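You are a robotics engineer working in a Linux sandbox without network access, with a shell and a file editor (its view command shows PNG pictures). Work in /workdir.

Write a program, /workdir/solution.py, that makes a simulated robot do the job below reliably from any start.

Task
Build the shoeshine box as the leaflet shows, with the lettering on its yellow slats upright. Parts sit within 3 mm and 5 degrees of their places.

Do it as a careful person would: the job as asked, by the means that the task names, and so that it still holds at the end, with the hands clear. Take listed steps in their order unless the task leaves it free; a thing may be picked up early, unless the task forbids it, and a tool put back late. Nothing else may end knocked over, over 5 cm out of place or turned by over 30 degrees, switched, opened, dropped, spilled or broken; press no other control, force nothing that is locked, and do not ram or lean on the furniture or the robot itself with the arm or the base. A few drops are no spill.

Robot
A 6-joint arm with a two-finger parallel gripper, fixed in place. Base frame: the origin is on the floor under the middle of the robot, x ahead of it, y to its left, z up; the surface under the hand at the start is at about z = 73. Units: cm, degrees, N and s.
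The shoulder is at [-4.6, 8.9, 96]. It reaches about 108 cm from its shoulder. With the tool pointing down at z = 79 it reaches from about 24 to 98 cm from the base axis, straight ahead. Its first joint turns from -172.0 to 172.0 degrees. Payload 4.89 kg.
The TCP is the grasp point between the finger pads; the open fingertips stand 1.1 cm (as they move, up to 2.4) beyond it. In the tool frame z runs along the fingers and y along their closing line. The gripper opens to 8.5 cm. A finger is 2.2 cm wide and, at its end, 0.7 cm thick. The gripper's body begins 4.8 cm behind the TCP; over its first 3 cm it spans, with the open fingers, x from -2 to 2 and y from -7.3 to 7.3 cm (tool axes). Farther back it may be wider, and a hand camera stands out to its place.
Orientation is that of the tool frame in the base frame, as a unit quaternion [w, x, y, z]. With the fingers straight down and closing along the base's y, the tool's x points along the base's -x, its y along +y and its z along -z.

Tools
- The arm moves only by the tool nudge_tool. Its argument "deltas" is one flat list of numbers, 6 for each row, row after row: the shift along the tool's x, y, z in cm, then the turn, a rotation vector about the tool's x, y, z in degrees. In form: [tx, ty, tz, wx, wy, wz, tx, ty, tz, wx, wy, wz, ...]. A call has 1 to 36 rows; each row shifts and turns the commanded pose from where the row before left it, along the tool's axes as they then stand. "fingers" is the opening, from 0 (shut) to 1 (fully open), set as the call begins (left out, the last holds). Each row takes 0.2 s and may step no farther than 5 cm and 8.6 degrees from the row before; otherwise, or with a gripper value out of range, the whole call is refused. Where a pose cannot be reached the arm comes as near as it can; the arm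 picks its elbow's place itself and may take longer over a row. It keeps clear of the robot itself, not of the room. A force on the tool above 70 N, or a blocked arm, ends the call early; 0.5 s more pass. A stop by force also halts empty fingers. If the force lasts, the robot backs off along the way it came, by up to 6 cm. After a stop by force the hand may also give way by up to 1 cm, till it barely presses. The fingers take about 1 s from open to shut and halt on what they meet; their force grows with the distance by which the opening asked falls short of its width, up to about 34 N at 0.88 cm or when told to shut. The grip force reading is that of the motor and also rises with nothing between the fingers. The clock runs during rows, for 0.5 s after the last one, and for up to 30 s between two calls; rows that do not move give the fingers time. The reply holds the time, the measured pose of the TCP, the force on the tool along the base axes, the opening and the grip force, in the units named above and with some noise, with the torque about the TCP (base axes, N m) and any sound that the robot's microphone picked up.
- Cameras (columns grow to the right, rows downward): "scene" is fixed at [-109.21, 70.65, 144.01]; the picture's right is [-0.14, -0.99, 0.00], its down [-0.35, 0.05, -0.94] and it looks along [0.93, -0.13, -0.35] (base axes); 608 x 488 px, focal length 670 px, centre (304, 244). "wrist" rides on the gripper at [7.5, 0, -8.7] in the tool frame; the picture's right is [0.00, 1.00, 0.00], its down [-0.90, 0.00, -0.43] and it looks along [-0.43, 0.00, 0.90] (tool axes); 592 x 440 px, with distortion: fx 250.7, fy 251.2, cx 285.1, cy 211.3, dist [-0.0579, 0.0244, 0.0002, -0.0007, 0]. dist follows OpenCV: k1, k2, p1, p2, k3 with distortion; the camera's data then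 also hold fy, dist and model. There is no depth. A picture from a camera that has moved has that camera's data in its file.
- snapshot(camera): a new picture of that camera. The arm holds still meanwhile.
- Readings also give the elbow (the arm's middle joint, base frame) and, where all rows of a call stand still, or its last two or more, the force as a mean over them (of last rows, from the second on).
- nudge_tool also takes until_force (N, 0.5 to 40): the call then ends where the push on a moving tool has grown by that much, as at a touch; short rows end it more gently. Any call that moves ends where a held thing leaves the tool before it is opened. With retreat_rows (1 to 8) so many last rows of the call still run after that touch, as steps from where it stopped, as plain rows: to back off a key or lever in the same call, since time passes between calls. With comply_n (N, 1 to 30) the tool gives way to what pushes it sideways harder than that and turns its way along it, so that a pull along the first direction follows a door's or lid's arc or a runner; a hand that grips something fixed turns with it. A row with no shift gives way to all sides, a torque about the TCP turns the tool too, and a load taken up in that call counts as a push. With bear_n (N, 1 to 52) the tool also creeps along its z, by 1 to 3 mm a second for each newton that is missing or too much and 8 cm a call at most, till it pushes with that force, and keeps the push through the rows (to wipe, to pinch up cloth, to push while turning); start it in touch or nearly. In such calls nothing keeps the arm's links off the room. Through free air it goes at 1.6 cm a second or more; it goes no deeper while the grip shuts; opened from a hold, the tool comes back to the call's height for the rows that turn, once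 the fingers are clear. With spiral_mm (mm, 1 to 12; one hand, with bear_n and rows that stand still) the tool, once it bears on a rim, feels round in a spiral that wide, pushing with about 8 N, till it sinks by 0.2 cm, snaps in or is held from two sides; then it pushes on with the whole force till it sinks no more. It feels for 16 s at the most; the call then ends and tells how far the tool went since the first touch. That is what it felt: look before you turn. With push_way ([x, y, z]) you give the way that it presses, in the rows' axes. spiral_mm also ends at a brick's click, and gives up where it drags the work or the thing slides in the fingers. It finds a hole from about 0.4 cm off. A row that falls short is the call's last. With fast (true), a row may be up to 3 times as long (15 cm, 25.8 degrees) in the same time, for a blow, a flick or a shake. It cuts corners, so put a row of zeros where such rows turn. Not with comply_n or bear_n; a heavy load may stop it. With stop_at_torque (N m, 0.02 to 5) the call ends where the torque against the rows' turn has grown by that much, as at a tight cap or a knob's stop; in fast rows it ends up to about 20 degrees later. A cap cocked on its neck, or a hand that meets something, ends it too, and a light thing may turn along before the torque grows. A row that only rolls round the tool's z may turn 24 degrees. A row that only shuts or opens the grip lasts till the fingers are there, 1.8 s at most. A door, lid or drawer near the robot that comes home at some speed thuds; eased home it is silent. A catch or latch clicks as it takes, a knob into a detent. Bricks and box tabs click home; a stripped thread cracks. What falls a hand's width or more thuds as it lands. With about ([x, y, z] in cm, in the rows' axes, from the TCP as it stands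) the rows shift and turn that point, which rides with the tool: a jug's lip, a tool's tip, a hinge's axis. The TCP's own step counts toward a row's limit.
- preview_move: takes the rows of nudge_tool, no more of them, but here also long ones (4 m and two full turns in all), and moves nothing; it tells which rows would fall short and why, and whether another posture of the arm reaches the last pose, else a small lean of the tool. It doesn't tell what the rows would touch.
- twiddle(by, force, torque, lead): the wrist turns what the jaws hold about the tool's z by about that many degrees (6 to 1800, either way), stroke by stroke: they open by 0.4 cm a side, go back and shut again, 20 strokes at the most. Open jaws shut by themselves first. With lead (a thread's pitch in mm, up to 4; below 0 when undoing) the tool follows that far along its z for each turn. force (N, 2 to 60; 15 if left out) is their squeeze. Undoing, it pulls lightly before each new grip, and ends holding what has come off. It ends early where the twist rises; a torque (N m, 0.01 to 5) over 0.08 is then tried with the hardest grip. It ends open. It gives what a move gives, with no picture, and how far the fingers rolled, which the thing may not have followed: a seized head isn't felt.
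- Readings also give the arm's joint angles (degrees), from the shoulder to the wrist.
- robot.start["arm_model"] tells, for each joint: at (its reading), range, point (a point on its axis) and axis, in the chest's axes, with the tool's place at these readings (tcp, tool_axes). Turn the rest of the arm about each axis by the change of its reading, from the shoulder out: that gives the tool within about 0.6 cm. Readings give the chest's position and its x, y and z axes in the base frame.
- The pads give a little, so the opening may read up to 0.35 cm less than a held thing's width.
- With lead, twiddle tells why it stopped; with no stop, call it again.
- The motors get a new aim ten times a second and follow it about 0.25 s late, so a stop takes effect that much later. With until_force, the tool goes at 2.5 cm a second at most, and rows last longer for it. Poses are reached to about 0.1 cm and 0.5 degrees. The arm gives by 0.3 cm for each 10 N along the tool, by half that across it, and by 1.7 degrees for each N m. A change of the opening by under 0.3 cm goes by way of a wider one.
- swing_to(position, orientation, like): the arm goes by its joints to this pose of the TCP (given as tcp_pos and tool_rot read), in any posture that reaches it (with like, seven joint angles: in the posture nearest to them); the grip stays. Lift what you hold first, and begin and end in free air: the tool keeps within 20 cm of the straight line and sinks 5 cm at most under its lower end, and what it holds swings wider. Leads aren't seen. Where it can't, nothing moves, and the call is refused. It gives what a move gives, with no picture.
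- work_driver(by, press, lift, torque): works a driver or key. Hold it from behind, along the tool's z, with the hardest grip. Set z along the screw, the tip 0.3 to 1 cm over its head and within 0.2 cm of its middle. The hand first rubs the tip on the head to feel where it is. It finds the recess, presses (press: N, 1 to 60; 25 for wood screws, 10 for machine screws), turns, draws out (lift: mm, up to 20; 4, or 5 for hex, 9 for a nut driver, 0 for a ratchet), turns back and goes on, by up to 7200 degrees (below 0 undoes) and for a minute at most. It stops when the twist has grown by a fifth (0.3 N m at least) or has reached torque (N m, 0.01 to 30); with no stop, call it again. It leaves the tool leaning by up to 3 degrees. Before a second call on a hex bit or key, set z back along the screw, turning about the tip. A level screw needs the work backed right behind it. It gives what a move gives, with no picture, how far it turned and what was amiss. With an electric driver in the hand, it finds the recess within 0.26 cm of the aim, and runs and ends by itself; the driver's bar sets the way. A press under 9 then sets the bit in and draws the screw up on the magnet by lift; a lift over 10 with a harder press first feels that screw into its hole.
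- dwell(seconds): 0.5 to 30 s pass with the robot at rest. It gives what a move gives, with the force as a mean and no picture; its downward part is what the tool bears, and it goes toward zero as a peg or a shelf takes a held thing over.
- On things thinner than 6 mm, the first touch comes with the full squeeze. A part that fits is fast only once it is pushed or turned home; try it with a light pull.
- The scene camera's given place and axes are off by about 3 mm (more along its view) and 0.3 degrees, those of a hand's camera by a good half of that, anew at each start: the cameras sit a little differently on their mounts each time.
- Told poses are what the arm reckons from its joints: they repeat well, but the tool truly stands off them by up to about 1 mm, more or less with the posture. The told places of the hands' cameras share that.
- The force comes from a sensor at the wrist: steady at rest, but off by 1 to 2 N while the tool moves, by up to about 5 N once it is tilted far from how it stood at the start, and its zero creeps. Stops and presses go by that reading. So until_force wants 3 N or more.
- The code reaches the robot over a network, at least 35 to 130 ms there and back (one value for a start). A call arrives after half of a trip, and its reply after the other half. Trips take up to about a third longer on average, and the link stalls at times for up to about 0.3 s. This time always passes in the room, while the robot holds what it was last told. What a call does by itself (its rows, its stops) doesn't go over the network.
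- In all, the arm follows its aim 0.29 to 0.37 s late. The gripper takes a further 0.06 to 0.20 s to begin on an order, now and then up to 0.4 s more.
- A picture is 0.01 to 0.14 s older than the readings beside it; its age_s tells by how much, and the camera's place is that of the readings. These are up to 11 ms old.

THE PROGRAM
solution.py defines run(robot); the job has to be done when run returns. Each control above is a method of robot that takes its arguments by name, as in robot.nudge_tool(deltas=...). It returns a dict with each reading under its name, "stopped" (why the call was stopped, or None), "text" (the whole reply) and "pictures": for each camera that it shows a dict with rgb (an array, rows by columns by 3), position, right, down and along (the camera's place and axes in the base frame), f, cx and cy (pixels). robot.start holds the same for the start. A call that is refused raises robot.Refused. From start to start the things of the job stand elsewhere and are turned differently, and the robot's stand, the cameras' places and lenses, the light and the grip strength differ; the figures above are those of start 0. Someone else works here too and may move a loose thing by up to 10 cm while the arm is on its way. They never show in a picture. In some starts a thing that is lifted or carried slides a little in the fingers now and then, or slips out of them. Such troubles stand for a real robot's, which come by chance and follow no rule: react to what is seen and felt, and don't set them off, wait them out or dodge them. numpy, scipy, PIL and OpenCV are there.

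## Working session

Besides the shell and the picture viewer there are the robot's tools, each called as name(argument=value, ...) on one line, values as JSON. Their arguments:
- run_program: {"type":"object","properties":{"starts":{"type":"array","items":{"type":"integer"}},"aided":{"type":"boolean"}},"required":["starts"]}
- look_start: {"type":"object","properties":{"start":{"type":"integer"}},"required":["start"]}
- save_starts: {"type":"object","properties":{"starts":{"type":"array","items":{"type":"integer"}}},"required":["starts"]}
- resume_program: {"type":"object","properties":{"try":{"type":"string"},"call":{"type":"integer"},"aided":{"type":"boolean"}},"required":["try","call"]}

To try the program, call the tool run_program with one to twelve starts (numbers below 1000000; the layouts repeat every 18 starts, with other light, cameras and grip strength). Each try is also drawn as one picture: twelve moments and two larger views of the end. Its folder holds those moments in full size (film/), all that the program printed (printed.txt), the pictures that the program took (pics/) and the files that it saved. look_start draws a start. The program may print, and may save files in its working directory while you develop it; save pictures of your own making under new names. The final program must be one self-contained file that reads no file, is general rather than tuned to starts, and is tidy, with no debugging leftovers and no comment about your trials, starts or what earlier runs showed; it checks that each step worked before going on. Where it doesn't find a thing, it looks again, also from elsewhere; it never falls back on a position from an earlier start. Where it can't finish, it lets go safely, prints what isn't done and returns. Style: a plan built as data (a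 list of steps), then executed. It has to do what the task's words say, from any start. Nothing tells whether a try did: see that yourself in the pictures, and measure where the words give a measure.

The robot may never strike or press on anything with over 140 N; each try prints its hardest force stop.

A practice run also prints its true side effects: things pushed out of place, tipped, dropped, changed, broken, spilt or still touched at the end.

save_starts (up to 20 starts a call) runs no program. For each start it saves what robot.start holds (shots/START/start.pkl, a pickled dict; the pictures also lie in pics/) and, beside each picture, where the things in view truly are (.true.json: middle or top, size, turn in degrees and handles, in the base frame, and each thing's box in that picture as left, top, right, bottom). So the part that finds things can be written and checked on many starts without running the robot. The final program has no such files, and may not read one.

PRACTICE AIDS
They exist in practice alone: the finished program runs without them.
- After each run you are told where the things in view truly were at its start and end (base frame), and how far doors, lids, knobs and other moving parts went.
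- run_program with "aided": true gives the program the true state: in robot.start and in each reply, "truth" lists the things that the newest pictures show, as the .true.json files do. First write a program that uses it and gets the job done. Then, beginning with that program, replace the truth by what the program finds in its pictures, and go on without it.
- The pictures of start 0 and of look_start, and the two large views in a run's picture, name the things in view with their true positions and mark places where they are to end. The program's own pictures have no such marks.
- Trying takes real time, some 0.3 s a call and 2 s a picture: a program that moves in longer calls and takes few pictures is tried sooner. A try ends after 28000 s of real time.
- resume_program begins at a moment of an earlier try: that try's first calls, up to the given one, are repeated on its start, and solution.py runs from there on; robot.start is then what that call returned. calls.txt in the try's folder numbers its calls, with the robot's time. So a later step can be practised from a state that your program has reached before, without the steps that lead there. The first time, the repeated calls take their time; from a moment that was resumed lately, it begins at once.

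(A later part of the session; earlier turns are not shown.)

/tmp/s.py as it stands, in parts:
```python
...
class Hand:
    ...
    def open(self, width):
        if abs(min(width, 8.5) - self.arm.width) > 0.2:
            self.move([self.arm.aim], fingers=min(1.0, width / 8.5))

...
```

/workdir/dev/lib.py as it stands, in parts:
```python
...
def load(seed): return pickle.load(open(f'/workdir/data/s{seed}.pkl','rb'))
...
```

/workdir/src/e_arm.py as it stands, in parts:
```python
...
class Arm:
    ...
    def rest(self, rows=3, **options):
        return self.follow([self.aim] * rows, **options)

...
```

run_program(starts=[94,95,96,97,98,99,100,101,102,103,104,105])

```text
start 94: the program ran to its end; ended at 1065 s after 571 calls; force stops 0; side effects: none; picture: runs/023_start94/film.png
truly, at the start (base frame, cm): floor board middle [33.1, 36.0, 73.8], turned 39.0 degrees; end panel middle [42.9, 20.4, 81.4], turned -45.0 degrees; end panel middle [48.2, 15.1, 81.4], turned -45.0 degrees; yellow slat middle [20.4, 46.7, 74.7], turned 49.0 degrees; notched slat middle [8.9, 58.7, 75.2], turned 45.0 degrees; yellow slat middle [12.4, 52.5, 75.2], turned 49.0 degrees; notched slat middle [5.9, 65.8, 74.7], turned 43.0 degrees; divider middle [54.7, 33.9, 77.6], turned -45.0 degrees; divider middle [58.1, 30.5, 77.6], turned -45.0 degrees; divider middle [61.5, 27.2, 77.6], turned -45.0 degrees; top board middle [2.6, 69.8, 75.1], turned 45.0 degrees; sole tread middle [43.3, 52.7, 74.2], turned -46.0 degrees; heel tread middle [16.1, 82.9, 74.6], turned 111.0 degrees; leaflet middle [59.6, 61.2, 86.3], turned -45.0 degrees
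truly, at the end (base frame, cm): floor board middle [33.1, 36.0, 73.8], turned 39.0 degrees; end panel middle [24.9, 29.4, 81.4], turned 39.0 degrees; end panel middle [41.3, 42.7, 81.4], turned -141.0 degrees; notched slat middle [36.9, 31.4, 79.8], turned 39.0 degrees; yellow slat middle [29.3, 40.8, 76.3], turned -141.0 degrees; notched slat middle [29.3, 40.8, 79.8], turned -141.0 degrees; divider middle [29.2, 32.9, 78.7], turned -141.0 degrees; divider middle [37.0, 39.3, 78.7], turned -141.0 degrees; divider middle [33.1, 36.1, 78.7], turned -141.0 degrees; top board middle [33.1, 36.1, 88.8], turned -141.0 degrees; sole tread middle [38.3, 40.3, 89.6], turned 39.0 degrees; heel tread middle [27.9, 31.9, 89.9], turned 40.0 degrees; leaflet middle [59.6, 61.2, 86.3], turned -45.0 degrees
second notched slat: the notched slat slipped out of the fingers
second notched slat: the notched slat slipped out of the fingers
The shoeshine box is built.

start 95: the program ran to its end; ended at 881 s after 497 calls; force stops 0; side effects: none; picture: runs/023_start95/film.png
truly, at the start (base frame, cm): floor board middle [55.8, 45.3, 73.8], turned 54.0 degrees; end panel middle [60.5, 23.9, 81.4], turned -45.0 degrees; end panel middle [65.8, 18.6, 81.4], turned -45.0 degrees; yellow slat middle [34.2, 49.8, 74.7], turned 31.0 degrees; notched slat middle [26.8, 62.5, 75.2], turned 45.0 degrees; yellow slat middle [30.0, 62.4, 75.2], turned 45.0 degrees; notched slat middle [20.5, 67.2, 74.7], turned 45.0 degrees; divider middle [72.4, 37.5, 77.6], turned -45.0 degrees; divider middle [75.8, 34.1, 77.6], turned -45.0 degrees; divider middle [79.2, 30.7, 77.6], turned -45.0 degrees; top board middle [13.4, 75.2, 73.7], turned -135.0 degrees; sole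 tread middle [49.7, 70.6, 74.2], turned 142.0 degrees; heel tread middle [33.3, 85.4, 74.5], turned 20.0 degrees; leaflet middle [70.6, 71.4, 86.3], turned -46.0 degrees
truly, at the end (base frame, cm): floor board middle [55.9, 45.3, 73.8], turned 55.0 degrees; end panel middle [49.8, 36.6, 81.4], turned 54.0 degrees; end panel middle [62.1, 53.9, 81.4], turned -126.0 degrees; yellow slat middle [60.9, 41.8, 76.3], turned 55.0 degrees; notched slat middle [60.9, 41.8, 79.8], turned 55.0 degrees; yellow slat middle [51.1, 48.8, 76.3], turned -125.0 degrees; notched slat middle [51.1, 48.8, 79.8], turned 54.0 degrees; divider middle [53.2, 41.2, 78.7], turned -125.0 degrees; divider middle [59.0, 49.3, 78.7], turned -125.0 degrees; divider middle [55.9, 45.4, 78.7], turned -125.0 degrees; top board middle [55.9, 45.3, 88.8], turned -126.0 degrees; sole tread middle [59.8, 50.6, 89.6], turned 54.0 degrees; heel tread middle [52.0, 39.8, 89.9], turned 55.0 degrees; leaflet middle [70.6, 71.4, 86.3], turned -46.0 degrees
The shoeshine box is built.

start 96: the program ran to its end; ended at 893 s after 515 calls; force stops 0; side effects: none; picture: runs/023_start96/film.png
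truly, at the start (base frame, cm): floor board middle [46.4, 33.0, 73.8], turned -33.0 degrees; end panel middle [60.5, 16.8, 81.4], turned -45.0 degrees; end panel middle [65.8, 11.5, 81.4], turned -45.0 degrees; yellow slat middle [34.5, 45.0, 73.4], turned 47.0 degrees; notched slat middle [25.5, 56.6, 75.2], turned 46.0 degrees; yellow slat middle [31.6, 51.3, 75.2], turned 44.0 degrees; notched slat middle [23.7, 58.7, 75.2], turned 45.0 degrees; divider middle [72.4, 30.4, 77.6], turned -45.0 degrees; divider middle [75.8, 27.0, 77.6], turned -45.0 degrees; divider middle [79.2, 23.6, 77.6], turned -45.0 degrees; top board middle [13.5, 70.7, 74.5], turned 161.0 degrees; sole tread middle [40.8, 82.2, 74.2], turned -50.0 degrees; heel tread middle [55.7, 71.6, 74.5], turned -164.0 degrees
truly, at the end (base frame, cm): floor board middle [46.4, 33.1, 73.8], turned -33.0 degrees; end panel middle [55.4, 27.4, 81.3], turned 148.0 degrees; end panel middle [37.5, 38.8, 81.3], turned -33.0 degrees; yellow slat middle [43.3, 28.0, 76.3], turned -32.0 degrees; notched slat middle [43.3, 28.0, 79.8], turned 148.0 degrees; divider middle [50.7, 30.4, 78.7], turned -32.0 degrees; divider middle [42.2, 35.8, 78.7], turned -32.0 degrees; divider middle [46.5, 33.1, 78.7], turned -32.0 degrees; top board middle [46.6, 33.1, 88.8], turned 148.0 degrees; sole tread middle [41.0, 36.6, 89.6], turned 148.0 degrees; heel tread middle [52.3, 29.5, 89.9], turned 148.0 degrees
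The shoeshine box is built.

start 97: the program ran to its end; ended at 1276 s after 666 calls; force stops 0; side effects: none; picture: runs/023_start97/film.png
truly, at the start (base frame, cm): floor board middle [29.4, 41.0, 73.8], turned 145.0 degrees; end panel middle [46.4, 23.9, 81.4], turned -45.0 degrees; end panel middle [51.7, 18.6, 81.4], turned -45.0 degrees; yellow slat middle [19.1, 56.2, 75.2], turned 45.0 degrees; notched slat middle [12.7, 62.5, 75.2], turned 45.0 degrees; yellow slat middle [15.9, 59.4, 75.2], turned 45.0 degrees; notched slat middle [5.9, 67.0, 74.2], turned 44.0 degrees; divider middle [58.3, 37.5, 77.6], turned -45.0 degrees; divider middle [61.7, 34.1, 77.6], turned -45.0 degrees; divider middle [65.1, 30.7, 77.6], turned -45.0 degrees; top board middle [6.1, 73.4, 75.1], turned 44.0 degrees; sole tread middle [40.0, 58.6, 74.2], turned -67.0 degrees; heel tread middle [28.8, 88.3, 74.5], turned -42.0 degrees
truly, at the end (base frame, cm): floor board middle [29.4, 41.1, 73.8], turned 145.0 degrees; end panel middle [38.1, 35.0, 81.4], turned 145.0 degrees; end panel middle [20.6, 47.1, 81.3], turned -35.0 degrees; yellow slat middle [25.9, 36.2, 76.3], turned 145.0 degrees; notched slat middle [25.9, 36.1, 79.8], turned 145.0 degrees; divider middle [33.4, 38.3, 78.7], turned -35.0 degrees; divider middle [25.3, 44.1, 78.7], turned 145.0 degrees; divider middle [29.4, 41.2, 78.7], turned -34.0 degrees; top board middle [29.4, 41.0, 88.8], turned 145.0 degrees; sole tread middle [23.9, 44.8, 89.6], turned 145.0 degrees; heel tread middle [34.9, 37.2, 89.9], turned 145.0 degrees
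first end panel: the fingers missed the notched slat
first yellow slat: the yellow slat does not go into its seat
The shoeshine box is built.

start 98: the program ran to its end; ended at 957 s after 522 calls; force stops 0; side effects: none; picture: runs/023_start98/film.png
truly, at the start (base frame, cm): floor board middle [43.7, 49.0, 73.8], turned 142.0 degrees; end panel middle [49.9, 27.4, 81.4], turned -45.0 degrees; end panel middle [55.2, 22.1, 81.4], turned -45.0 degrees; yellow slat middle [28.6, 58.8, 73.4], turned 57.0 degrees; notched slat middle [15.9, 63.0, 75.2], turned 45.0 degrees; yellow slat middle [19.4, 62.9, 75.2], turned 45.0 degrees; notched slat middle [9.1, 70.0, 74.7], turned 41.0 degrees; divider middle [61.8, 41.0, 77.6], turned -45.0 degrees; divider middle [65.2, 37.6, 77.6], turned -45.0 degrees; divider middle [68.6, 34.2, 77.6], turned -45.0 degrees; top board middle [3.0, 81.3, 73.7], turned 34.0 degrees; sole tread middle [35.0, 74.1, 74.5], turned -45.0 degrees; heel tread middle [40.4, 87.1, 74.5], turned 26.0 degrees; leaflet middle [66.5, 73.0, 86.3], turned -44.0 degrees
truly, at the end (base frame, cm): floor board middle [43.7, 49.1, 73.8], turned 142.0 degrees; end panel middle [52.1, 42.6, 81.4], turned 142.0 degrees; end panel middle [35.3, 55.6, 81.4], turned -38.0 degrees; notched slat middle [47.4, 53.9, 79.8], turned 142.0 degrees; yellow slat middle [40.1, 44.4, 76.3], turned -38.0 degrees; notched slat middle [40.0, 44.3, 79.8], turned 142.0 degrees; divider middle [47.7, 46.0, 78.7], turned -38.0 degrees; divider middle [39.9, 52.3, 78.7], turned 142.0 degrees; divider middle [43.8, 49.2, 78.7], turned -38.0 degrees; top board middle [43.8, 49.1, 88.8], turned 142.0 degrees; sole tread middle [38.6, 53.2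, 89.6], turned 143.0 degrees; heel tread middle [49.1, 45.0, 89.9], turned 142.0 degrees; leaflet middle [66.5, 73.0, 86.3], turned -44.0 degrees
second divider: the divider cannot reach its seat as it is held
The shoeshine box is built.

start 99: the program ran to its end; ended at 1002 s after 533 calls; force stops 0; side effects: none; picture: runs/023_start99/film.png
truly, at the start (base frame, cm): floor board middle [42.1, 45.9, 73.8], turned 113.0 degrees; end panel middle [53.5, 31.0, 81.4], turned -45.0 degrees; end panel middle [58.8, 25.7, 81.4], turned -45.0 degrees; yellow slat middle [31.7, 62.4, 73.4], turned 50.0 degrees; notched slat middle [19.8, 69.6, 75.2], turned 45.0 degrees; yellow slat middle [25.3, 66.2, 75.2], turned 44.0 degrees; notched slat middle [16.6, 72.8, 75.2], turned 45.0 degrees; divider middle [65.3, 44.5, 77.6], turned -45.0 degrees; divider middle [68.7, 41.2, 77.6], turned -45.0 degrees; divider middle [72.1, 37.8, 77.6], turned -45.0 degrees; top board middle [5.0, 79.7, 74.4], turned 80.0 degrees; sole tread middle [38.6, 77.7, 74.5], turned -45.0 degrees; heel tread middle [34.2, 90.9, 74.5], turned -178.0 degrees
truly, at the end (base frame, cm): floor board middle [42.0, 45.9, 73.8], turned 113.0 degrees; end panel middle [46.2, 36.1, 81.3], turned 113.0 degrees; end panel middle [37.8, 55.7, 81.3], turned -67.0 degrees; yellow slat middle [47.6, 48.2, 76.3], turned 113.0 degrees; notched slat middle [47.6, 48.3, 79.8], turned 113.0 degrees; yellow slat middle [36.5, 43.5, 76.3], turned 113.0 degrees; notched slat middle [36.5, 43.5, 79.8], turned 113.0 degrees; divider middle [44.1, 41.3, 78.7], turned -67.0 degrees; divider middle [40.1, 50.5, 78.7], turned -67.0 degrees; divider middle [42.1, 45.9, 78.7], turned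 -67.0 degrees; top board middle [42.1, 45.9, 88.8], turned 113.0 degrees; sole tread middle [39.5, 52.0, 89.6], turned 112.0 degrees; heel tread middle [44.7, 39.7, 89.9], turned 113.0 degrees
The shoeshine box is built.

start 100: the program ran to its end; ended at 856 s after 485 calls; force stops 0; side effects: none; picture: runs/023_start100/film.png
truly, at the start (base frame, cm): floor board middle [45.0, 37.6, 73.8], turned -140.0 degrees; end panel middle [53.5, 16.8, 81.4], turned -45.0 degrees; end panel middle [58.8, 11.5, 81.4], turned -45.0 degrees; yellow slat middle [33.2, 46.6, 74.7], turned 38.0 degrees; notched slat middle [19.8, 55.5, 75.2], turned 45.0 degrees; yellow slat middle [22.9, 52.3, 75.2], turned 45.0 degrees; notched slat middle [16.6, 58.7, 75.2], turned 45.0 degrees; divider middle [65.3, 30.4, 77.6], turned -45.0 degrees; divider middle [68.7, 27.0, 77.6], turned -45.0 degrees; divider middle [72.1, 23.6, 77.6], turned -45.0 degrees; top board middle [13.2, 66.3, 75.1], turned 45.0 degrees; sole tread middle [38.6, 63.5, 74.5], turned -45.0 degrees; heel tread middle [37.6, 84.6, 74.5], turned -148.0 degrees
truly, at the end (base frame, cm): floor board middle [45.0, 37.6, 73.8], turned -140.0 degrees; end panel middle [36.9, 30.7, 81.3], turned 40.0 degrees; end panel middle [53.1, 44.4, 81.4], turned -140.0 degrees; notched slat middle [49.0, 33.0, 79.8], turned 40.0 degrees; yellow slat middle [41.2, 42.2, 76.3], turned -140.0 degrees; notched slat middle [41.2, 42.2, 79.8], turned -140.0 degrees; divider middle [41.3, 34.4, 78.7], turned -140.0 degrees; divider middle [48.9, 40.8, 78.7], turned -139.0 degrees; divider middle [45.1, 37.6, 78.7], turned -140.0 degrees; top board middle [45.1, 37.5, 88.8], turned 40.0 degrees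; sole tread middle [50.1, 41.8, 89.6], turned 40.0 degrees; heel tread middle [40.0, 33.2, 89.9], turned 40.0 degrees
The shoeshine box is built.

start 101: the program ran to its end; ended at 1130 s after 661 calls; force stops 0; side effects: none; picture: runs/023_start101/film.png
truly, at the start (base frame, cm): floor board middle [45.7, 32.4, 73.8], turned -147.0 degrees; end panel middle [57.0, 13.3, 81.4], turned -45.0 degrees; end panel middle [62.3, 8.0, 81.4], turned -45.0 degrees; yellow slat middle [32.4, 42.1, 74.7], turned 41.0 degrees; notched slat middle [23.3, 51.9, 75.2], turned 45.0 degrees; yellow slat middle [29.0, 48.8, 75.2], turned 45.0 degrees; notched slat middle [20.1, 55.1, 75.2], turned 45.0 degrees; divider middle [68.9, 26.9, 77.6], turned -45.0 degrees; divider middle [72.3, 23.5, 77.6], turned -45.0 degrees; divider middle [75.7, 20.1, 77.6], turned -45.0 degrees; top board middle [16.8, 62.7, 75.1], turned 45.0 degrees; sole tread middle [42.1, 60.0, 74.5], turned -45.0 degrees; heel tread middle [15.6, 77.8, 74.5], turned 77.0 degrees
truly, at the end (base frame, cm): floor board middle [45.7, 32.4, 73.8], turned -147.0 degrees; end panel middle [36.9, 26.6, 81.3], turned 33.0 degrees; end panel middle [54.6, 38.2, 81.3], turned -147.0 degrees; yellow slat middle [49.1, 27.4, 76.3], turned 33.0 degrees; notched slat middle [49.1, 27.4, 79.8], turned 33.0 degrees; yellow slat middle [42.5, 37.5, 76.3], turned 33.0 degrees; notched slat middle [42.5, 37.5, 79.8], turned 33.0 degrees; divider middle [41.7, 29.7, 78.7], turned -147.0 degrees; divider middle [50.1, 35.2, 78.7], turned -147.0 degrees; divider middle [45.9, 32.4, 78.7], turned -147.0 degrees; top board middle [45.8, 32.4, 88.8], turned -147.0 degrees; sole tread middle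 [51.4, 36.0, 89.6], turned 33.0 degrees; heel tread middle [40.3, 28.7, 89.9], turned 34.0 degrees
first end panel: the end panel slipped out of the fingers
first notched slat: the notched slat slid in the fingers
top board: the top board does not go into its seat
sole tread: the sole tread cannot reach its seat as it is held
The shoeshine box is built.

start 102: the program ran to its end; ended at 959 s after 524 calls; force stops 0; side effects: none; picture: runs/023_start102/film.png
truly, at the start (base frame, cm): floor board middle [43.7, 40.2, 73.8], turned 55.0 degrees; end panel middle [46.4, 23.9, 81.4], turned -45.0 degrees; end panel middle [51.7, 18.6, 81.4], turned -45.0 degrees; yellow slat middle [32.6, 55.8, 74.7], turned 70.0 degrees; notched slat middle [14.5, 61.5, 75.2], turned 45.0 degrees; yellow slat middle [18.3, 58.8, 75.2], turned 49.0 degrees; notched slat middle [5.4, 66.5, 73.4], turned 45.0 degrees; divider middle [58.3, 37.5, 77.6], turned -45.0 degrees; divider middle [61.7, 34.1, 77.6], turned -45.0 degrees; divider middle [65.1, 30.7, 77.6], turned -45.0 degrees; top board middle [-2.7, 77.9, 73.7], turned -91.0 degrees; sole tread middle [28.4, 80.1, 74.2], turned -48.0 degrees; heel tread middle [35.1, 90.1, 74.5], turned 73.0 degrees
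truly, at the end (base frame, cm): floor board middle [43.7, 40.2, 73.8], turned 55.0 degrees; end panel middle [37.6, 31.6, 81.4], turned 55.0 degrees; end panel middle [49.8, 49.0, 81.4], turned -125.0 degrees; yellow slat middle [48.6, 36.8, 76.3], turned 55.0 degrees; notched slat middle [38.8, 43.8, 79.8], turned -125.0 degrees; yellow slat middle [38.8, 43.8, 76.3], turned 55.0 degrees; notched slat middle [48.6, 36.8, 79.8], turned -125.0 degrees; divider middle [40.8, 36.2, 78.7], turned -126.0 degrees; divider middle [46.7, 44.4, 78.7], turned -125.0 degrees; divider middle [43.9, 40.2, 78.7], turned -125.0 degrees; top board middle [43.7, 40.3, 88.8], turned -125.0 degrees; sole tread middle [47.5, 45.7, 89.6], turned 55.0 degrees; heel tread middle [39.8, 34.8, 89.9], turned 57.0 degrees
The shoeshine box is built.

start 103: the program ran to its end; ended at 826 s after 454 calls; force stops 0; side effects: none; picture: runs/023_start103/film.png
truly, at the start (base frame, cm): floor board middle [43.4, 48.3, 73.8], turned -28.0 degrees; end panel middle [46.4, 23.9, 81.4], turned -45.0 degrees; end panel middle [51.7, 18.6, 81.4], turned -45.0 degrees; yellow slat middle [21.6, 53.3, 74.7], turned 54.0 degrees; notched slat middle [12.4, 59.9, 75.2], turned 45.0 degrees; yellow slat middle [17.9, 58.9, 75.3], turned 46.0 degrees; notched slat middle [9.5, 65.7, 75.2], turned 45.0 degrees; divider middle [58.3, 37.5, 77.6], turned -45.0 degrees; divider middle [61.7, 34.1, 77.6], turned -45.0 degrees; divider middle [65.1, 30.7, 77.6], turned -45.0 degrees; top board middle [5.5, 78.8, 74.9], turned -172.0 degrees; sole tread middle [31.5, 70.6, 74.5], turned -45.0 degrees; heel tread middle [37.8, 83.8, 74.5], turned 87.0 degrees
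truly, at the end (base frame, cm): floor board middle [43.5, 48.3, 73.8], turned -28.0 degrees; end panel middle [52.8, 43.4, 81.3], turned 152.0 degrees; end panel middle [34.1, 53.3, 81.4], turned -28.0 degrees; yellow slat middle [46.4, 53.6, 76.3], turned 152.0 degrees; yellow slat middle [40.6, 43.1, 76.3], turned 152.0 degrees; notched slat middle [40.7, 43.0, 79.8], turned 152.0 degrees; divider middle [47.8, 46.0, 78.7], turned -28.0 degrees; divider middle [39.1, 50.7, 78.7], turned -28.0 degrees; divider middle [43.5, 48.4, 78.7], turned -27.0 degrees; top board middle [43.5, 48.4, 88.8], turned -28.0 degrees; sole tread middle [37.6, 51.4, 89.6], turned 152.0 degrees; heel tread middle [49.4, 45.3, 89.9], turned 153.0 degrees
The shoeshine box is built.

start 104: the program ran to its end; ended at 809 s after 464 calls; force stops 0; side effects: none; picture: runs/023_start104/film.png
truly, at the start (base frame, cm): floor board middle [43.8, 42.2, 73.8], turned -152.0 degrees; end panel middle [46.4, 23.9, 81.4], turned -45.0 degrees; end panel middle [51.7, 18.6, 81.4], turned -45.0 degrees; yellow slat middle [30.6, 54.9, 74.7], turned 61.0 degrees; notched slat middle [12.7, 62.5, 75.2], turned 45.0 degrees; yellow slat middle [15.9, 59.4, 75.2], turned 45.0 degrees; notched slat middle [9.5, 65.7, 75.2], turned 45.0 degrees; divider middle [58.3, 37.5, 77.6], turned -45.0 degrees; divider middle [61.7, 34.1, 77.6], turned -45.0 degrees; divider middle [65.1, 30.7, 77.6], turned -45.0 degrees; top board middle [5.4, 79.9, 74.4], turned 47.0 degrees; sole tread middle [31.5, 70.6, 74.5], turned -45.0 degrees; heel tread middle [25.9, 84.2, 74.5], turned -11.0 degrees
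truly, at the end (base frame, cm): floor board middle [43.8, 42.2, 73.8], turned -152.0 degrees; end panel middle [34.4, 37.3, 81.3], turned 28.0 degrees; end panel middle [53.2, 47.1, 81.3], turned -152.0 degrees; yellow slat middle [46.5, 36.9, 76.3], turned -152.0 degrees; notched slat middle [46.6, 36.9, 79.8], turned -153.0 degrees; yellow slat middle [41.0, 47.6, 76.3], turned 28.0 degrees; notched slat middle [41.0, 47.6, 79.8], turned 28.0 degrees; divider middle [39.4, 40.0, 78.7], turned -152.0 degrees; divider middle [48.3, 44.6, 78.7], turned -153.0 degrees; divider middle [43.9, 42.3, 78.7], turned -153.0 degrees; top board middle [43.8, 42.3, 88.8], turned -153.0 degrees; sole tread middle [49.8, 45.3, 89.6], turned 28.0 degrees; heel tread middle [37.9, 39.2, 89.9], turned 27.0 degrees
The shoeshine box is built.

start 105: the program ran to its end; ended at 1074 s after 603 calls; force stops 0; side effects: none; picture: runs/023_start105/film.png
truly, at the start (base frame, cm): floor board middle [40.2, 54.9, 73.8], turned -38.0 degrees; end panel middle [49.9, 34.5, 81.4], turned -45.0 degrees; end panel middle [55.2, 29.2, 81.4], turned -45.0 degrees; yellow slat middle [22.6, 66.8, 75.2], turned 45.0 degrees; notched slat middle [16.2, 73.2, 75.2], turned 45.0 degrees; yellow slat middle [19.5, 70.1, 75.2], turned 45.0 degrees; notched slat middle [10.3, 78.3, 73.6], turned 45.0 degrees; divider middle [61.8, 48.1, 77.6], turned -45.0 degrees; divider middle [65.2, 44.7, 77.6], turned -45.0 degrees; divider middle [68.6, 41.3, 77.6], turned -45.0 degrees; top board middle [15.9, 93.1, 74.7], turned -147.0 degrees; sole tread middle [35.0, 81.2, 74.5], turned -45.0 degrees; heel tread middle [38.5, 91.0, 74.5], turned 18.0 degrees
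truly, at the end (base frame, cm): floor board middle [40.3, 54.9, 73.8], turned -37.0 degrees; end panel middle [48.7, 48.5, 81.3], turned 143.0 degrees; end panel middle [31.8, 61.3, 81.3], turned -37.0 degrees; notched slat middle [36.6, 50.1, 79.8], turned 143.0 degrees; yellow slat middle [36.6, 50.2, 76.3], turned -37.0 degrees; divider middle [44.3, 52.0, 78.7], turned -37.0 degrees; divider middle [36.3, 58.0, 78.7], turned 143.0 degrees; divider middle [40.2, 54.9, 78.7], turned 143.0 degrees; top board middle [40.3, 54.8, 88.8], turned -37.0 degrees; sole tread middle [35.0, 58.8, 89.6], turned 143.0 degrees; heel tread middle [45.6, 50.8, 89.9], turned 143.0 degrees
first end panel: the notched slat slipped out of the fingers
second divider: the divider slipped out of the fingers
top board: the top board slipped out of the fingers
The shoeshine box is built.
```

```bash
cd /workdir && ls runs/023_start101 runs/023_start101/film runs/023_start101/pics | head -60; cat v/rv.txt | cut -c1-200
```

```text
runs/023_start101:
calls.txt
film
film.png
log.txt
moves.txt
pics
printed.txt
shots.pkl
solution.py
states.pkl

runs/023_start101/film:
00_0s.png
01_146s.png
02_269s.png
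03_459s.png
04_582s.png
05_707s.png
06_801s.png
07_858s.png
08_947s.png
09_998s.png
10_1083s.png
11_1130s.png

runs/023_start101/pics:
000_scene.json
000_scene.png
000_wrist.json
000_wrist.png
002_wrist.json
002_wrist.png
005_wrist.json
005_wrist.png
007_wrist.json
007_wrist.png
010_wrist.json
010_wrist.png
012_wrist.json
012_wrist.png
015_wrist.json
015_wrist.png
017_wrist.json
017_wrist.png
020_wrist.json
020_wrist.png
022_wrist.json
022_wrist.png
025_wrist.json
025_wrist.png
027_wrist.json
027_wrist.png
028_scene.json
028_scene.png
032_wrist.json
032_wrist.png
036_wrist.json
036_wrist.png
049_wrist.json
015_start36 1 22s []
015_start37 1 21s []
015_start38 1 29s []
015_start39 1 21s []
015_start40 1 83s []
015_start41 1 129s []
015_start42 1 33s []
015_start43 1 35s []
016_start46 1 39s []
016_start47 1 44s []
016_start49 1 32s []
016_start50 1 25s []
017_start54 1 18s []
017_start55 1 23s []
017_start56 1 32s ['sole tread [42.5 74.1 74.2] d=0.39 a=2 q=0.61']
017_start57 1 30s []
017_start58 1 36s ['heel tread [16.2 82.9 74.7] d=0.07 a=4 q=0.62']
017_start59 1 21s []
017_start60 1 22s ['yellow slat [34.5 45.1 73.4] d=0.16 a=8 q=0.77']
017_start61 1 34s ['top board [ 6.3 73.4 75.1] d=0.55 a=16 q=0.68', 'notched slat [ 6.1 67.  74.4] d=0.08 a=1 q=0.61', 'sole tread [40.2 58.5 74.1] d=0.03 a=1 q=0.44']
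017_start62 1 35s []
017_start63 1 32s []
017_start64 1 31s []
017_start65 1 36s []
020_start66 1 21s []
020_start67 1 34s []
020_start68 1 32s []
020_start69 1 26s ['divider [68.5 41.3 77.6] d=4.78 a=0 q=0.81']
020_start70 1 30s []
020_start71 1 21s []
020_start72 1 18s []
020_start75 1 17s []
020_start77 1 22s []
020_start78 1 30s []
020_start79 1 19s ['notched slat [ 6.1 66.9 74.2] d=0.15 a=7 q=0.82']
020_start81 1 18s []
021_start82 1 18s []
021_start83 1 35s []
021_start84 1 27s []
021_start85 1 24s []
021_start86 1 36s []
021_start87 1 19s []
021_start88 1 26s []
021_start89 1 34s []
021_start90 1 33s []
021_start91 1 25s []
021_start92 1 27s []
021_start93 1 27s []
```

View /workdir/runs/023_start101/film.png

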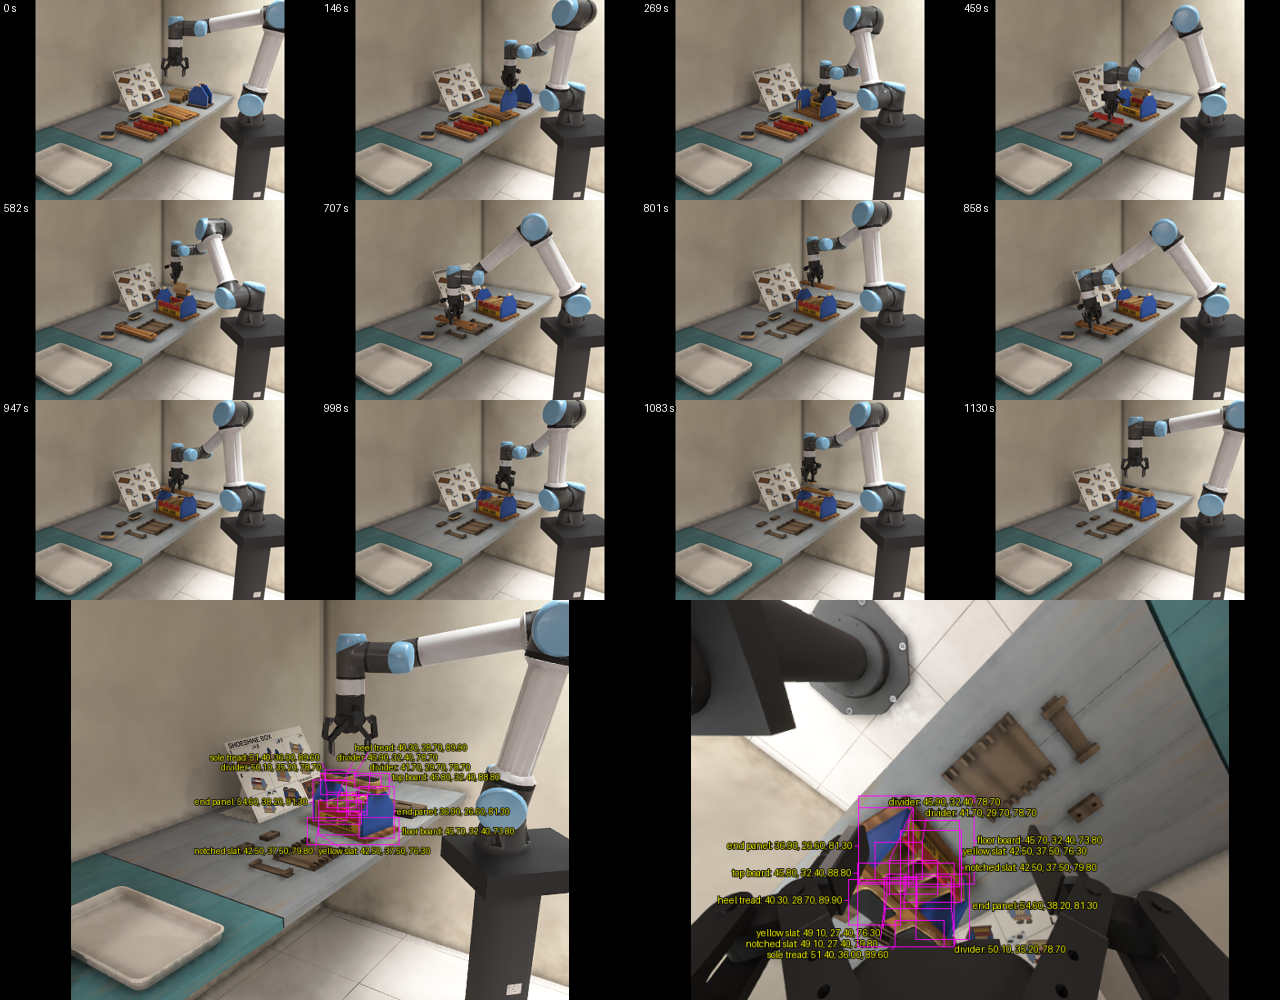

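```bash
cd /workdir && cat dev/rl.py | head -60; cat runs/023_start101/pics/028_scene.json | head -40; tail -5 runs/023_start101/calls.txt | cut -c1-200; ls runs/023_start101/pics | tail -14
```

```text
# replays check_load on saved shots: rl.py RUN...
import sys; _a=sys.argv[1:]; sys.argv=sys.argv[:1]; __name__='x'
exec(open('/workdir/dev/show.py').read())
import types
def rebuild(run):
    states,table,racks,cams=pickle.load(open(f'/workdir/runs/{run}/states.pkl','rb'))
    C={}
    for k,(m,b) in cams.items():
        c=Camera(None); c.mount=m; c.balance=b
        c.belief=(m,certainty(0.02,0.1,lever=32*Z) if k=='wrist' else certainty(0.12,0.3,lever=apply(inv(next(s for s in shots(run).values() if s["camera"]=="scene")["told"]),next(p[1] for p in states[max(states)]["parts"] if p[0]=="floor board")[:3,3]))); C[k]=c
    return states,table,racks,C
def room_at(st,table,racks):
    room=Room(None); room.table,room.racks=table,racks
    for p,(n,T,lost,moves,doubts) in zip(room.parts,st['parts']): p.T,p.lost,p.moves,p.doubts=T,lost,moves,doubts
    room.leaflet=Thing(LEAFLET,st['leaflet']); room.bumps=st['bumps']
    room.built={s:room.parts[st['built'][s.name]] for s in PLAN if s.name in st['built']}
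    return room
def eyes_at(st,table,racks,C,tool):
    room=room_at(st,table,racks); arm=types.SimpleNamespace(tool=tool); hand=Hand(arm,room)
    if st['held']:
        hand.held=room.parts[st['held'][0]]; hand.grip=Grip(**{'swings':False,**st['held'][1]}); hand.held.T=tool@hand.grip.hold
    e=Eyes(None,hand); e.cameras=C; return e
def view_of(s,C):
    v=mkview(s); v.device=C[s['camera']]; return v
def delta(A,B,shape): return (apply(B,shape.middle)-apply(A,shape.middle)).round(2), np.degrees(rotvec(B@inv(A))).round(1)
if _a and _a[0]!='lib':
  only=os.environ.get('ONLY')
  for run in _a:
    S=shots(run); states,table,racks,C=rebuild(run); calls=sorted(S); chain=None; last=None
    for c,d in zip(calls,calls[1:]):
        st=states[c]
        if not st['held']: chain=None; continue
        if d==c+1 and S[d]['camera']=='scene':
            e=eyes_at(st,table,racks,C,S[c]['tool']); h=e.hand
            if only and only not in h.held.shape.name: continue
            H0=h.grip.hold
            if chain is None: first=H0; chain=(H0,h.grip.bite); print()
            flip=min(h.held.shape.flips,key=lambda f:gap(chain[0]@f,H0)[1]); first=first@flip
            h.grip.hold,h.grip.bite=chain[0]@flip,chain[1]; h.held.T=S[c]['tool']@h.grip.hold
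            views=[view_of(S[c],C),view_of(S[d],C)]; t=time.time()
            e.check_load(views); chain=(h.grip.hold,h.grip.bite)
            nxt=states[calls[calls.index(d)+1]] if d!=calls[-1] else None
            old=nxt['held'][1]['hold'] if nxt and nxt['held'] else None
            if old is not None: old=min((old@f for f in h.held.shape.flips),key=lambda T:gap(T,first)[1])
            print(run[-2:],d,h.held.shape.name[:7],'pitch',round(heading(-S[c]['tool'][2,[2,0]])),'new',*delta(first,h.grip.hold,h.held.shape),[round(float(agreement(h.held,[v],e.room.things)[0]),2) for v in views],'old',*(delta(first,old,h.held.shape) if old is not None else ()),f'{time.time()-t:.1f}s')
{"position": [-122.87, 75.53, 138.16], "right": [-0.1881, -0.9821, 0.0], "down": [-0.292, 0.0559, -0.9548], "along": [0.9377, -0.1796, -0.2973], "f": 670.4, "cx": 304.0, "cy": 244.0, "age_s": 0.08}657 1121.3 s nudge_tool
658 1121.4 s snapshot
659 1121.5 s snapshot
660 1128.3 s nudge_tool
661 1129.6 s nudge_tool
673_wrist.json
673_wrist.png
674_scene.json
674_scene.png
677_wrist.json
677_wrist.png
680_wrist.json
680_wrist.png
682_wrist.json
682_wrist.png
684_wrist.json
684_wrist.png
685_scene.json
685_scene.png
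```

```bash
cd /workdir && cat runs/023_start101/pics/684_wrist.json; echo; cat > dev/check.py <<'EOF'
# check.py FILE: each line "RUN fx fy fyaw | kind x y z yaw; ..." -> errors against the seats, and a montage of the lettering
import sys, glob, json, os, numpy as np, cv2
from PIL import Image
SEAT={'P':[(s*10.6,0,81.35) for s in (-1,1)],'Y':[(0,s*6.05,76.35) for s in (-1,1)],'N':[(0,s*6.05,79.85) for s in (-1,1)],
      'D':[(x,0,78.7) for x in (-5,0,5)],'T':[(0,0,88.8)],'S':[(s*6.6,0,89.6) for s in (-1,1)],'H':[(s*6.7,0,89.9) for s in (-1,1)]}
rows=[]
for line in open(sys.argv[1]):
    if not line.strip(): continue
    head,*rest=line.split('|'); run,fx,fy,fa=head.split(); fx,fy,fa=map(float,(fx,fy,fa))
    c,s=np.cos(np.radians(fa)),np.sin(np.radians(fa)); R=np.array([[c,-s,0],[s,c,0],[0,0,1]]); o=np.array([fx,fy,0])
    out=[]
    for item in rest[0].split(';') if rest else []:
        k,*v=item.split(); v=np.array(v,float); p=(v[:3]-o)@R
        e=min((p-q for q in SEAT[k]),key=np.linalg.norm); a=abs((v[3]-fa+90)%180-90)
        out.append((np.linalg.norm(e),a,k,e.round(2)))
    if out:
        w=max(out,key=lambda t:t[0]); print(run,len(out),'parts; worst',round(w[0],2),w[2],w[3],'worst turn',max(t[1] for t in out),'>0.2:',[(t[2],t[3].tolist()) for t in out if t[0]>0.2])
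    files=sorted(glob.glob(f'/workdir/runs/{run}/pics/*_wrist.png'),key=lambda f:int(os.path.basename(f).split('_')[0]))[-4:]
    tiles=[]
    for side in (-1,1):
        u,v=np.meshgrid(np.linspace(-11,11,440),np.linspace(82,74.2,156))
        P=np.stack([-side*u,np.full_like(u,side*6.47),v],-1)@R.T+o; best=None
        for f in files+sorted(glob.glob(f'/workdir/runs/{run}/pics/*_scene.png'),key=lambda f:int(os.path.basename(f).split('_')[0]))[-1:]:
            J=json.load(open(f[:-3]+'json')); A=np.array([J['right'],J['down'],J['along']]); d=np.array(J['position'])-P[110,220]
            facing=side*(d@R)[1]/np.linalg.norm(d)**2*J['f']
            K=np.array([[J['f'],0,J['cx']-.5],[0,J.get('fy',J['f']),J['cy']-.5],[0,0,1]])
            px=cv2.projectPoints(((P-J['position'])@A.T).reshape(-1,3),np.zeros(3),np.zeros(3),K,np.array(J.get('dist',[0.]*5),float))[0].reshape(156,440,2).astype(np.float32)
            im=cv2.remap(cv2.imread(f),px[...,0],px[...,1],cv2.INTER_CUBIC)
            score=facing*(im[80:150].astype(float)[...,1]-im[80:150,:,0]>25).mean()
            if best is None or score>best[0]: best=(score,im)
        im=np.uint8(np.clip(best[1]*(200/np.percentile(best[1],97)),0,255)); tiles.append(im)
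    t=np.hstack(tiles); cv2.putText(t,run,(4,16),0,0.55,(255,255,255),2); rows.append(t)
rows+= [np.zeros_like(rows[0])]*(len(rows)%2); n=len(rows)//2
cv2.imwrite('/workdir/v/letters.png',cv2.resize(np.hstack([np.vstack(rows[:n]),np.vstack(rows[n:])]),None,fx=.8,fy=.8,interpolation=cv2.INTER_AREA))
EOF
cat > dev/end023.txt <<'EOF'
023_start94 33.1 36.0 39|P 24.9 29.4 81.4 39;P 41.3 42.7 81.4 -141;N 36.9 31.4 79.8 39;Y 29.3 40.8 76.3 -141;N 29.3 40.8 79.8 -141;D 29.2 32.9 78.7 -141;D 37.0 39.3 78.7 -141;D 33.1 36.1 78.7 -141;T 33.1 36.1 88.8 -141;S 38.3 40.3 89.6 39;H 27.9 31.9 89.9 40
023_start95 55.9 45.3 54.5|P 49.8 36.6 81.4 54;P 62.1 53.9 81.4 -126;Y 60.9 41.8 76.3 55;N 60.9 41.8 79.8 55;Y 51.1 48.8 76.3 -125;N 51.1 48.8 79.8 54;D 53.2 41.2 78.7 -125;D 59.0 49.3 78.7 -125;D 55.9 45.4 78.7 -125;T 55.9 45.3 88.8 -126;S 59.8 50.6 89.6 54;H 52.0 39.8 89.9 55
023_start96 46.4 33.1 -32.5|P 55.4 27.4 81.3 148;P 37.5 38.8 81.3 -33;Y 43.3 28.0 76.3 -32;N 43.3 28.0 79.8 148;D 50.7 30.4 78.7 -32;D 42.2 35.8 78.7 -32;D 46.5 33.1 78.7 -32;T 46.6 33.1 88.8 148;S 41.0 36.6 89.6 148;H 52.3 29.5 89.9 148
023_start97 29.4 41.1 145|P 38.1 35.0 81.4 145;P 20.6 47.1 81.3 -35;Y 25.9 36.2 76.3 145;N 25.9 36.1 79.8 145;D 33.4 38.3 78.7 -35;D 25.3 44.1 78.7 145;D 29.4 41.2 78.7 -34;T 29.4 41.0 88.8 145;S 23.9 44.8 89.6 145;H 34.9 37.2 89.9 145
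023_start98 43.7 49.1 142|P 52.1 42.6 81.4 142;P 35.3 55.6 81.4 -38;N 47.4 53.9 79.8 142;Y 40.1 44.4 76.3 -38;N 40.0 44.3 79.8 142;D 47.7 46.0 78.7 -38;D 39.9 52.3 78.7 142;D 43.8 49.2 78.7 -38;T 43.8 49.1 88.8 142;S 38.6 53.2 89.6 143;H 49.1 45.0 89.9 142
023_start99 42.0 45.9 113|P 46.2 36.1 81.3 113;P 37.8 55.7 81.3 -67;Y 47.6 48.2 76.3 113;N 47.6 48.3 79.8 113;Y 36.5 43.5 76.3 113;N 36.5 43.5 79.8 113;D 44.1 41.3 78.7 -67;D 40.1 50.5 78.7 -67;D 42.1 45.9 78.7 -67;T 42.1 45.9 88.8 113;S 39.5 52.0 89.6 112;H 44.7 39.7 89.9 113
023_start100 45.0 37.6 -140|P 36.9 30.7 81.3 40;P 53.1 44.4 81.4 -140;N 49.0 33.0 79.8 40;Y 41.2 42.2 76.3 -140;N 41.2 42.2 79.8 -140;D 41.3 34.4 78.7 -140;D 48.9 40.8 78.7 -139;D 45.1 37.6 78.7 -140;T 45.1 37.5 88.8 40;S 50.1 41.8 89.6 40;H 40.0 33.2 89.9 40
023_start101 45.7 32.4 -147|P 36.9 26.6 81.3 33;P 54.6 38.2 81.3 -147;Y 49.1 27.4 76.3 33;N 49.1 27.4 79.8 33;Y 42.5 37.5 76.3 33;N 42.5 37.5 79.8 33;D 41.7 29.7 78.7 -147;D 50.1 35.2 78.7 -147;D 45.9 32.4 78.7 -147;T 45.8 32.4 88.8 -147;S 51.4 36.0 89.6 33;H 40.3 28.7 89.9 34
023_start102 43.7 40.2 55|P 37.6 31.6 81.4 55;P 49.8 49.0 81.4 -125;Y 48.6 36.8 76.3 55;N 38.8 43.8 79.8 -125;Y 38.8 43.8 76.3 55;N 48.6 36.8 79.8 -125;D 40.8 36.2 78.7 -126;D 46.7 44.4 78.7 -125;D 43.9 40.2 78.7 -125;T 43.7 40.3 88.8 -125;S 47.5 45.7 89.6 55;H 39.8 34.8 89.9 57
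023_start103 43.5 48.3 -28|P 52.8 43.4 81.3 152;P 34.1 53.3 81.4 -28;Y 46.4 53.6 76.3 152;Y 40.6 43.1 76.3 152;N 40.7 43.0 79.8 152;D 47.8 46.0 78.7 -28;D 39.1 50.7 78.7 -28;D 43.5 48.4 78.7 -27;T 43.5 48.4 88.8 -28;S 37.6 51.4 89.6 152;H 49.4 45.3 89.9 153
023_start104 43.8 42.2 -152.4|P 34.4 37.3 81.3 28;P 53.2 47.1 81.3 -152;Y 46.5 36.9 76.3 -152;N 46.6 36.9 79.8 -153;Y 41.0 47.6 76.3 28;N 41.0 47.6 79.8 28;D 39.4 40.0 78.7 -152;D 48.3 44.6 78.7 -153;D 43.9 42.3 78.7 -153;T 43.8 42.3 88.8 -153;S 49.8 45.3 89.6 28;H 37.9 39.2 89.9 27
023_start105 40.3 54.9 -37|P 48.7 48.5 81.3 143;P 31.8 61.3 81.3 -37;N 36.6 50.1 79.8 143;Y 36.6 50.2 76.3 -37;D 44.3 52.0 78.7 -37;D 36.3 58.0 78.7 143;D 40.2 54.9 78.7 143;T 40.3 54.8 88.8 -37;S 35.0 58.8 89.6 143;H 45.6 50.8 89.9 143
EOF
python dev/check.py dev/end023.txt
```

```text
{"position": [53.33, 51.57, 106.58], "right": [0.9344, -0.3562, 0.0014], "down": [-0.3226, -0.8447, 0.4272], "along": [-0.1509, -0.3996, -0.9041], "f": 250.7, "cx": 285.1, "cy": 211.3, "fy": 251.2, "dist": [-0.0579, 0.0244, 0.0002, -0.0007, 0], "model": "radial", "age_s": 0.034}
023_start94 11 parts; worst 0.16 S [0.15 0.07 0.  ] worst turn 1.0 >0.2: []
023_start95 12 parts; worst 0.21 D [ 0.06 -0.2   0.  ] worst turn 0.5 >0.2: [('D', [0.09, -0.18, 0.0]), ('D', [0.06, -0.2, 0.0])]
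023_start96 10 parts; worst 0.25 H [0.21 0.13 0.  ] worst turn 0.5 >0.2: [('T', [0.17, 0.11, 0.0]), ('H', [0.21, 0.13, 0.0])]
023_start97 10 parts; worst 0.15 P [ 0.05  0.13 -0.05] worst turn 1.0 >0.2: []
023_start98 11 parts; worst 0.19 D [-0.04 -0.18  0.  ] worst turn 1.0 >0.2: []
023_start99 12 parts; worst 0.15 D [-0.05 -0.14  0.  ] worst turn 1.0 >0.2: []
023_start100 11 parts; worst 0.16 H [-0.04  0.16  0.  ] worst turn 1.0 >0.2: []
023_start101 12 parts; worst 0.22 H [-0.16  0.16  0.  ] worst turn 1.0 >0.2: [('D', [-0.22, 0.05, 0.0]), ('H', [-0.16, 0.16, 0.0])]
023_start102 12 parts; worst 0.2 D [ 0.11 -0.16  0.  ] worst turn 2.0 >0.2: []
023_start103 11 parts; worst 0.16 Y [-0.12  0.1  -0.05] worst turn 1.0 >0.2: []
023_start104 12 parts; worst 0.16 S [-0.15  0.03  0.  ] worst turn 0.6000000000000227 >0.2: []
023_start105 10 parts; worst 0.15 Y [-0.13  0.07 -0.05] worst turn 0.0 >0.2: []
```

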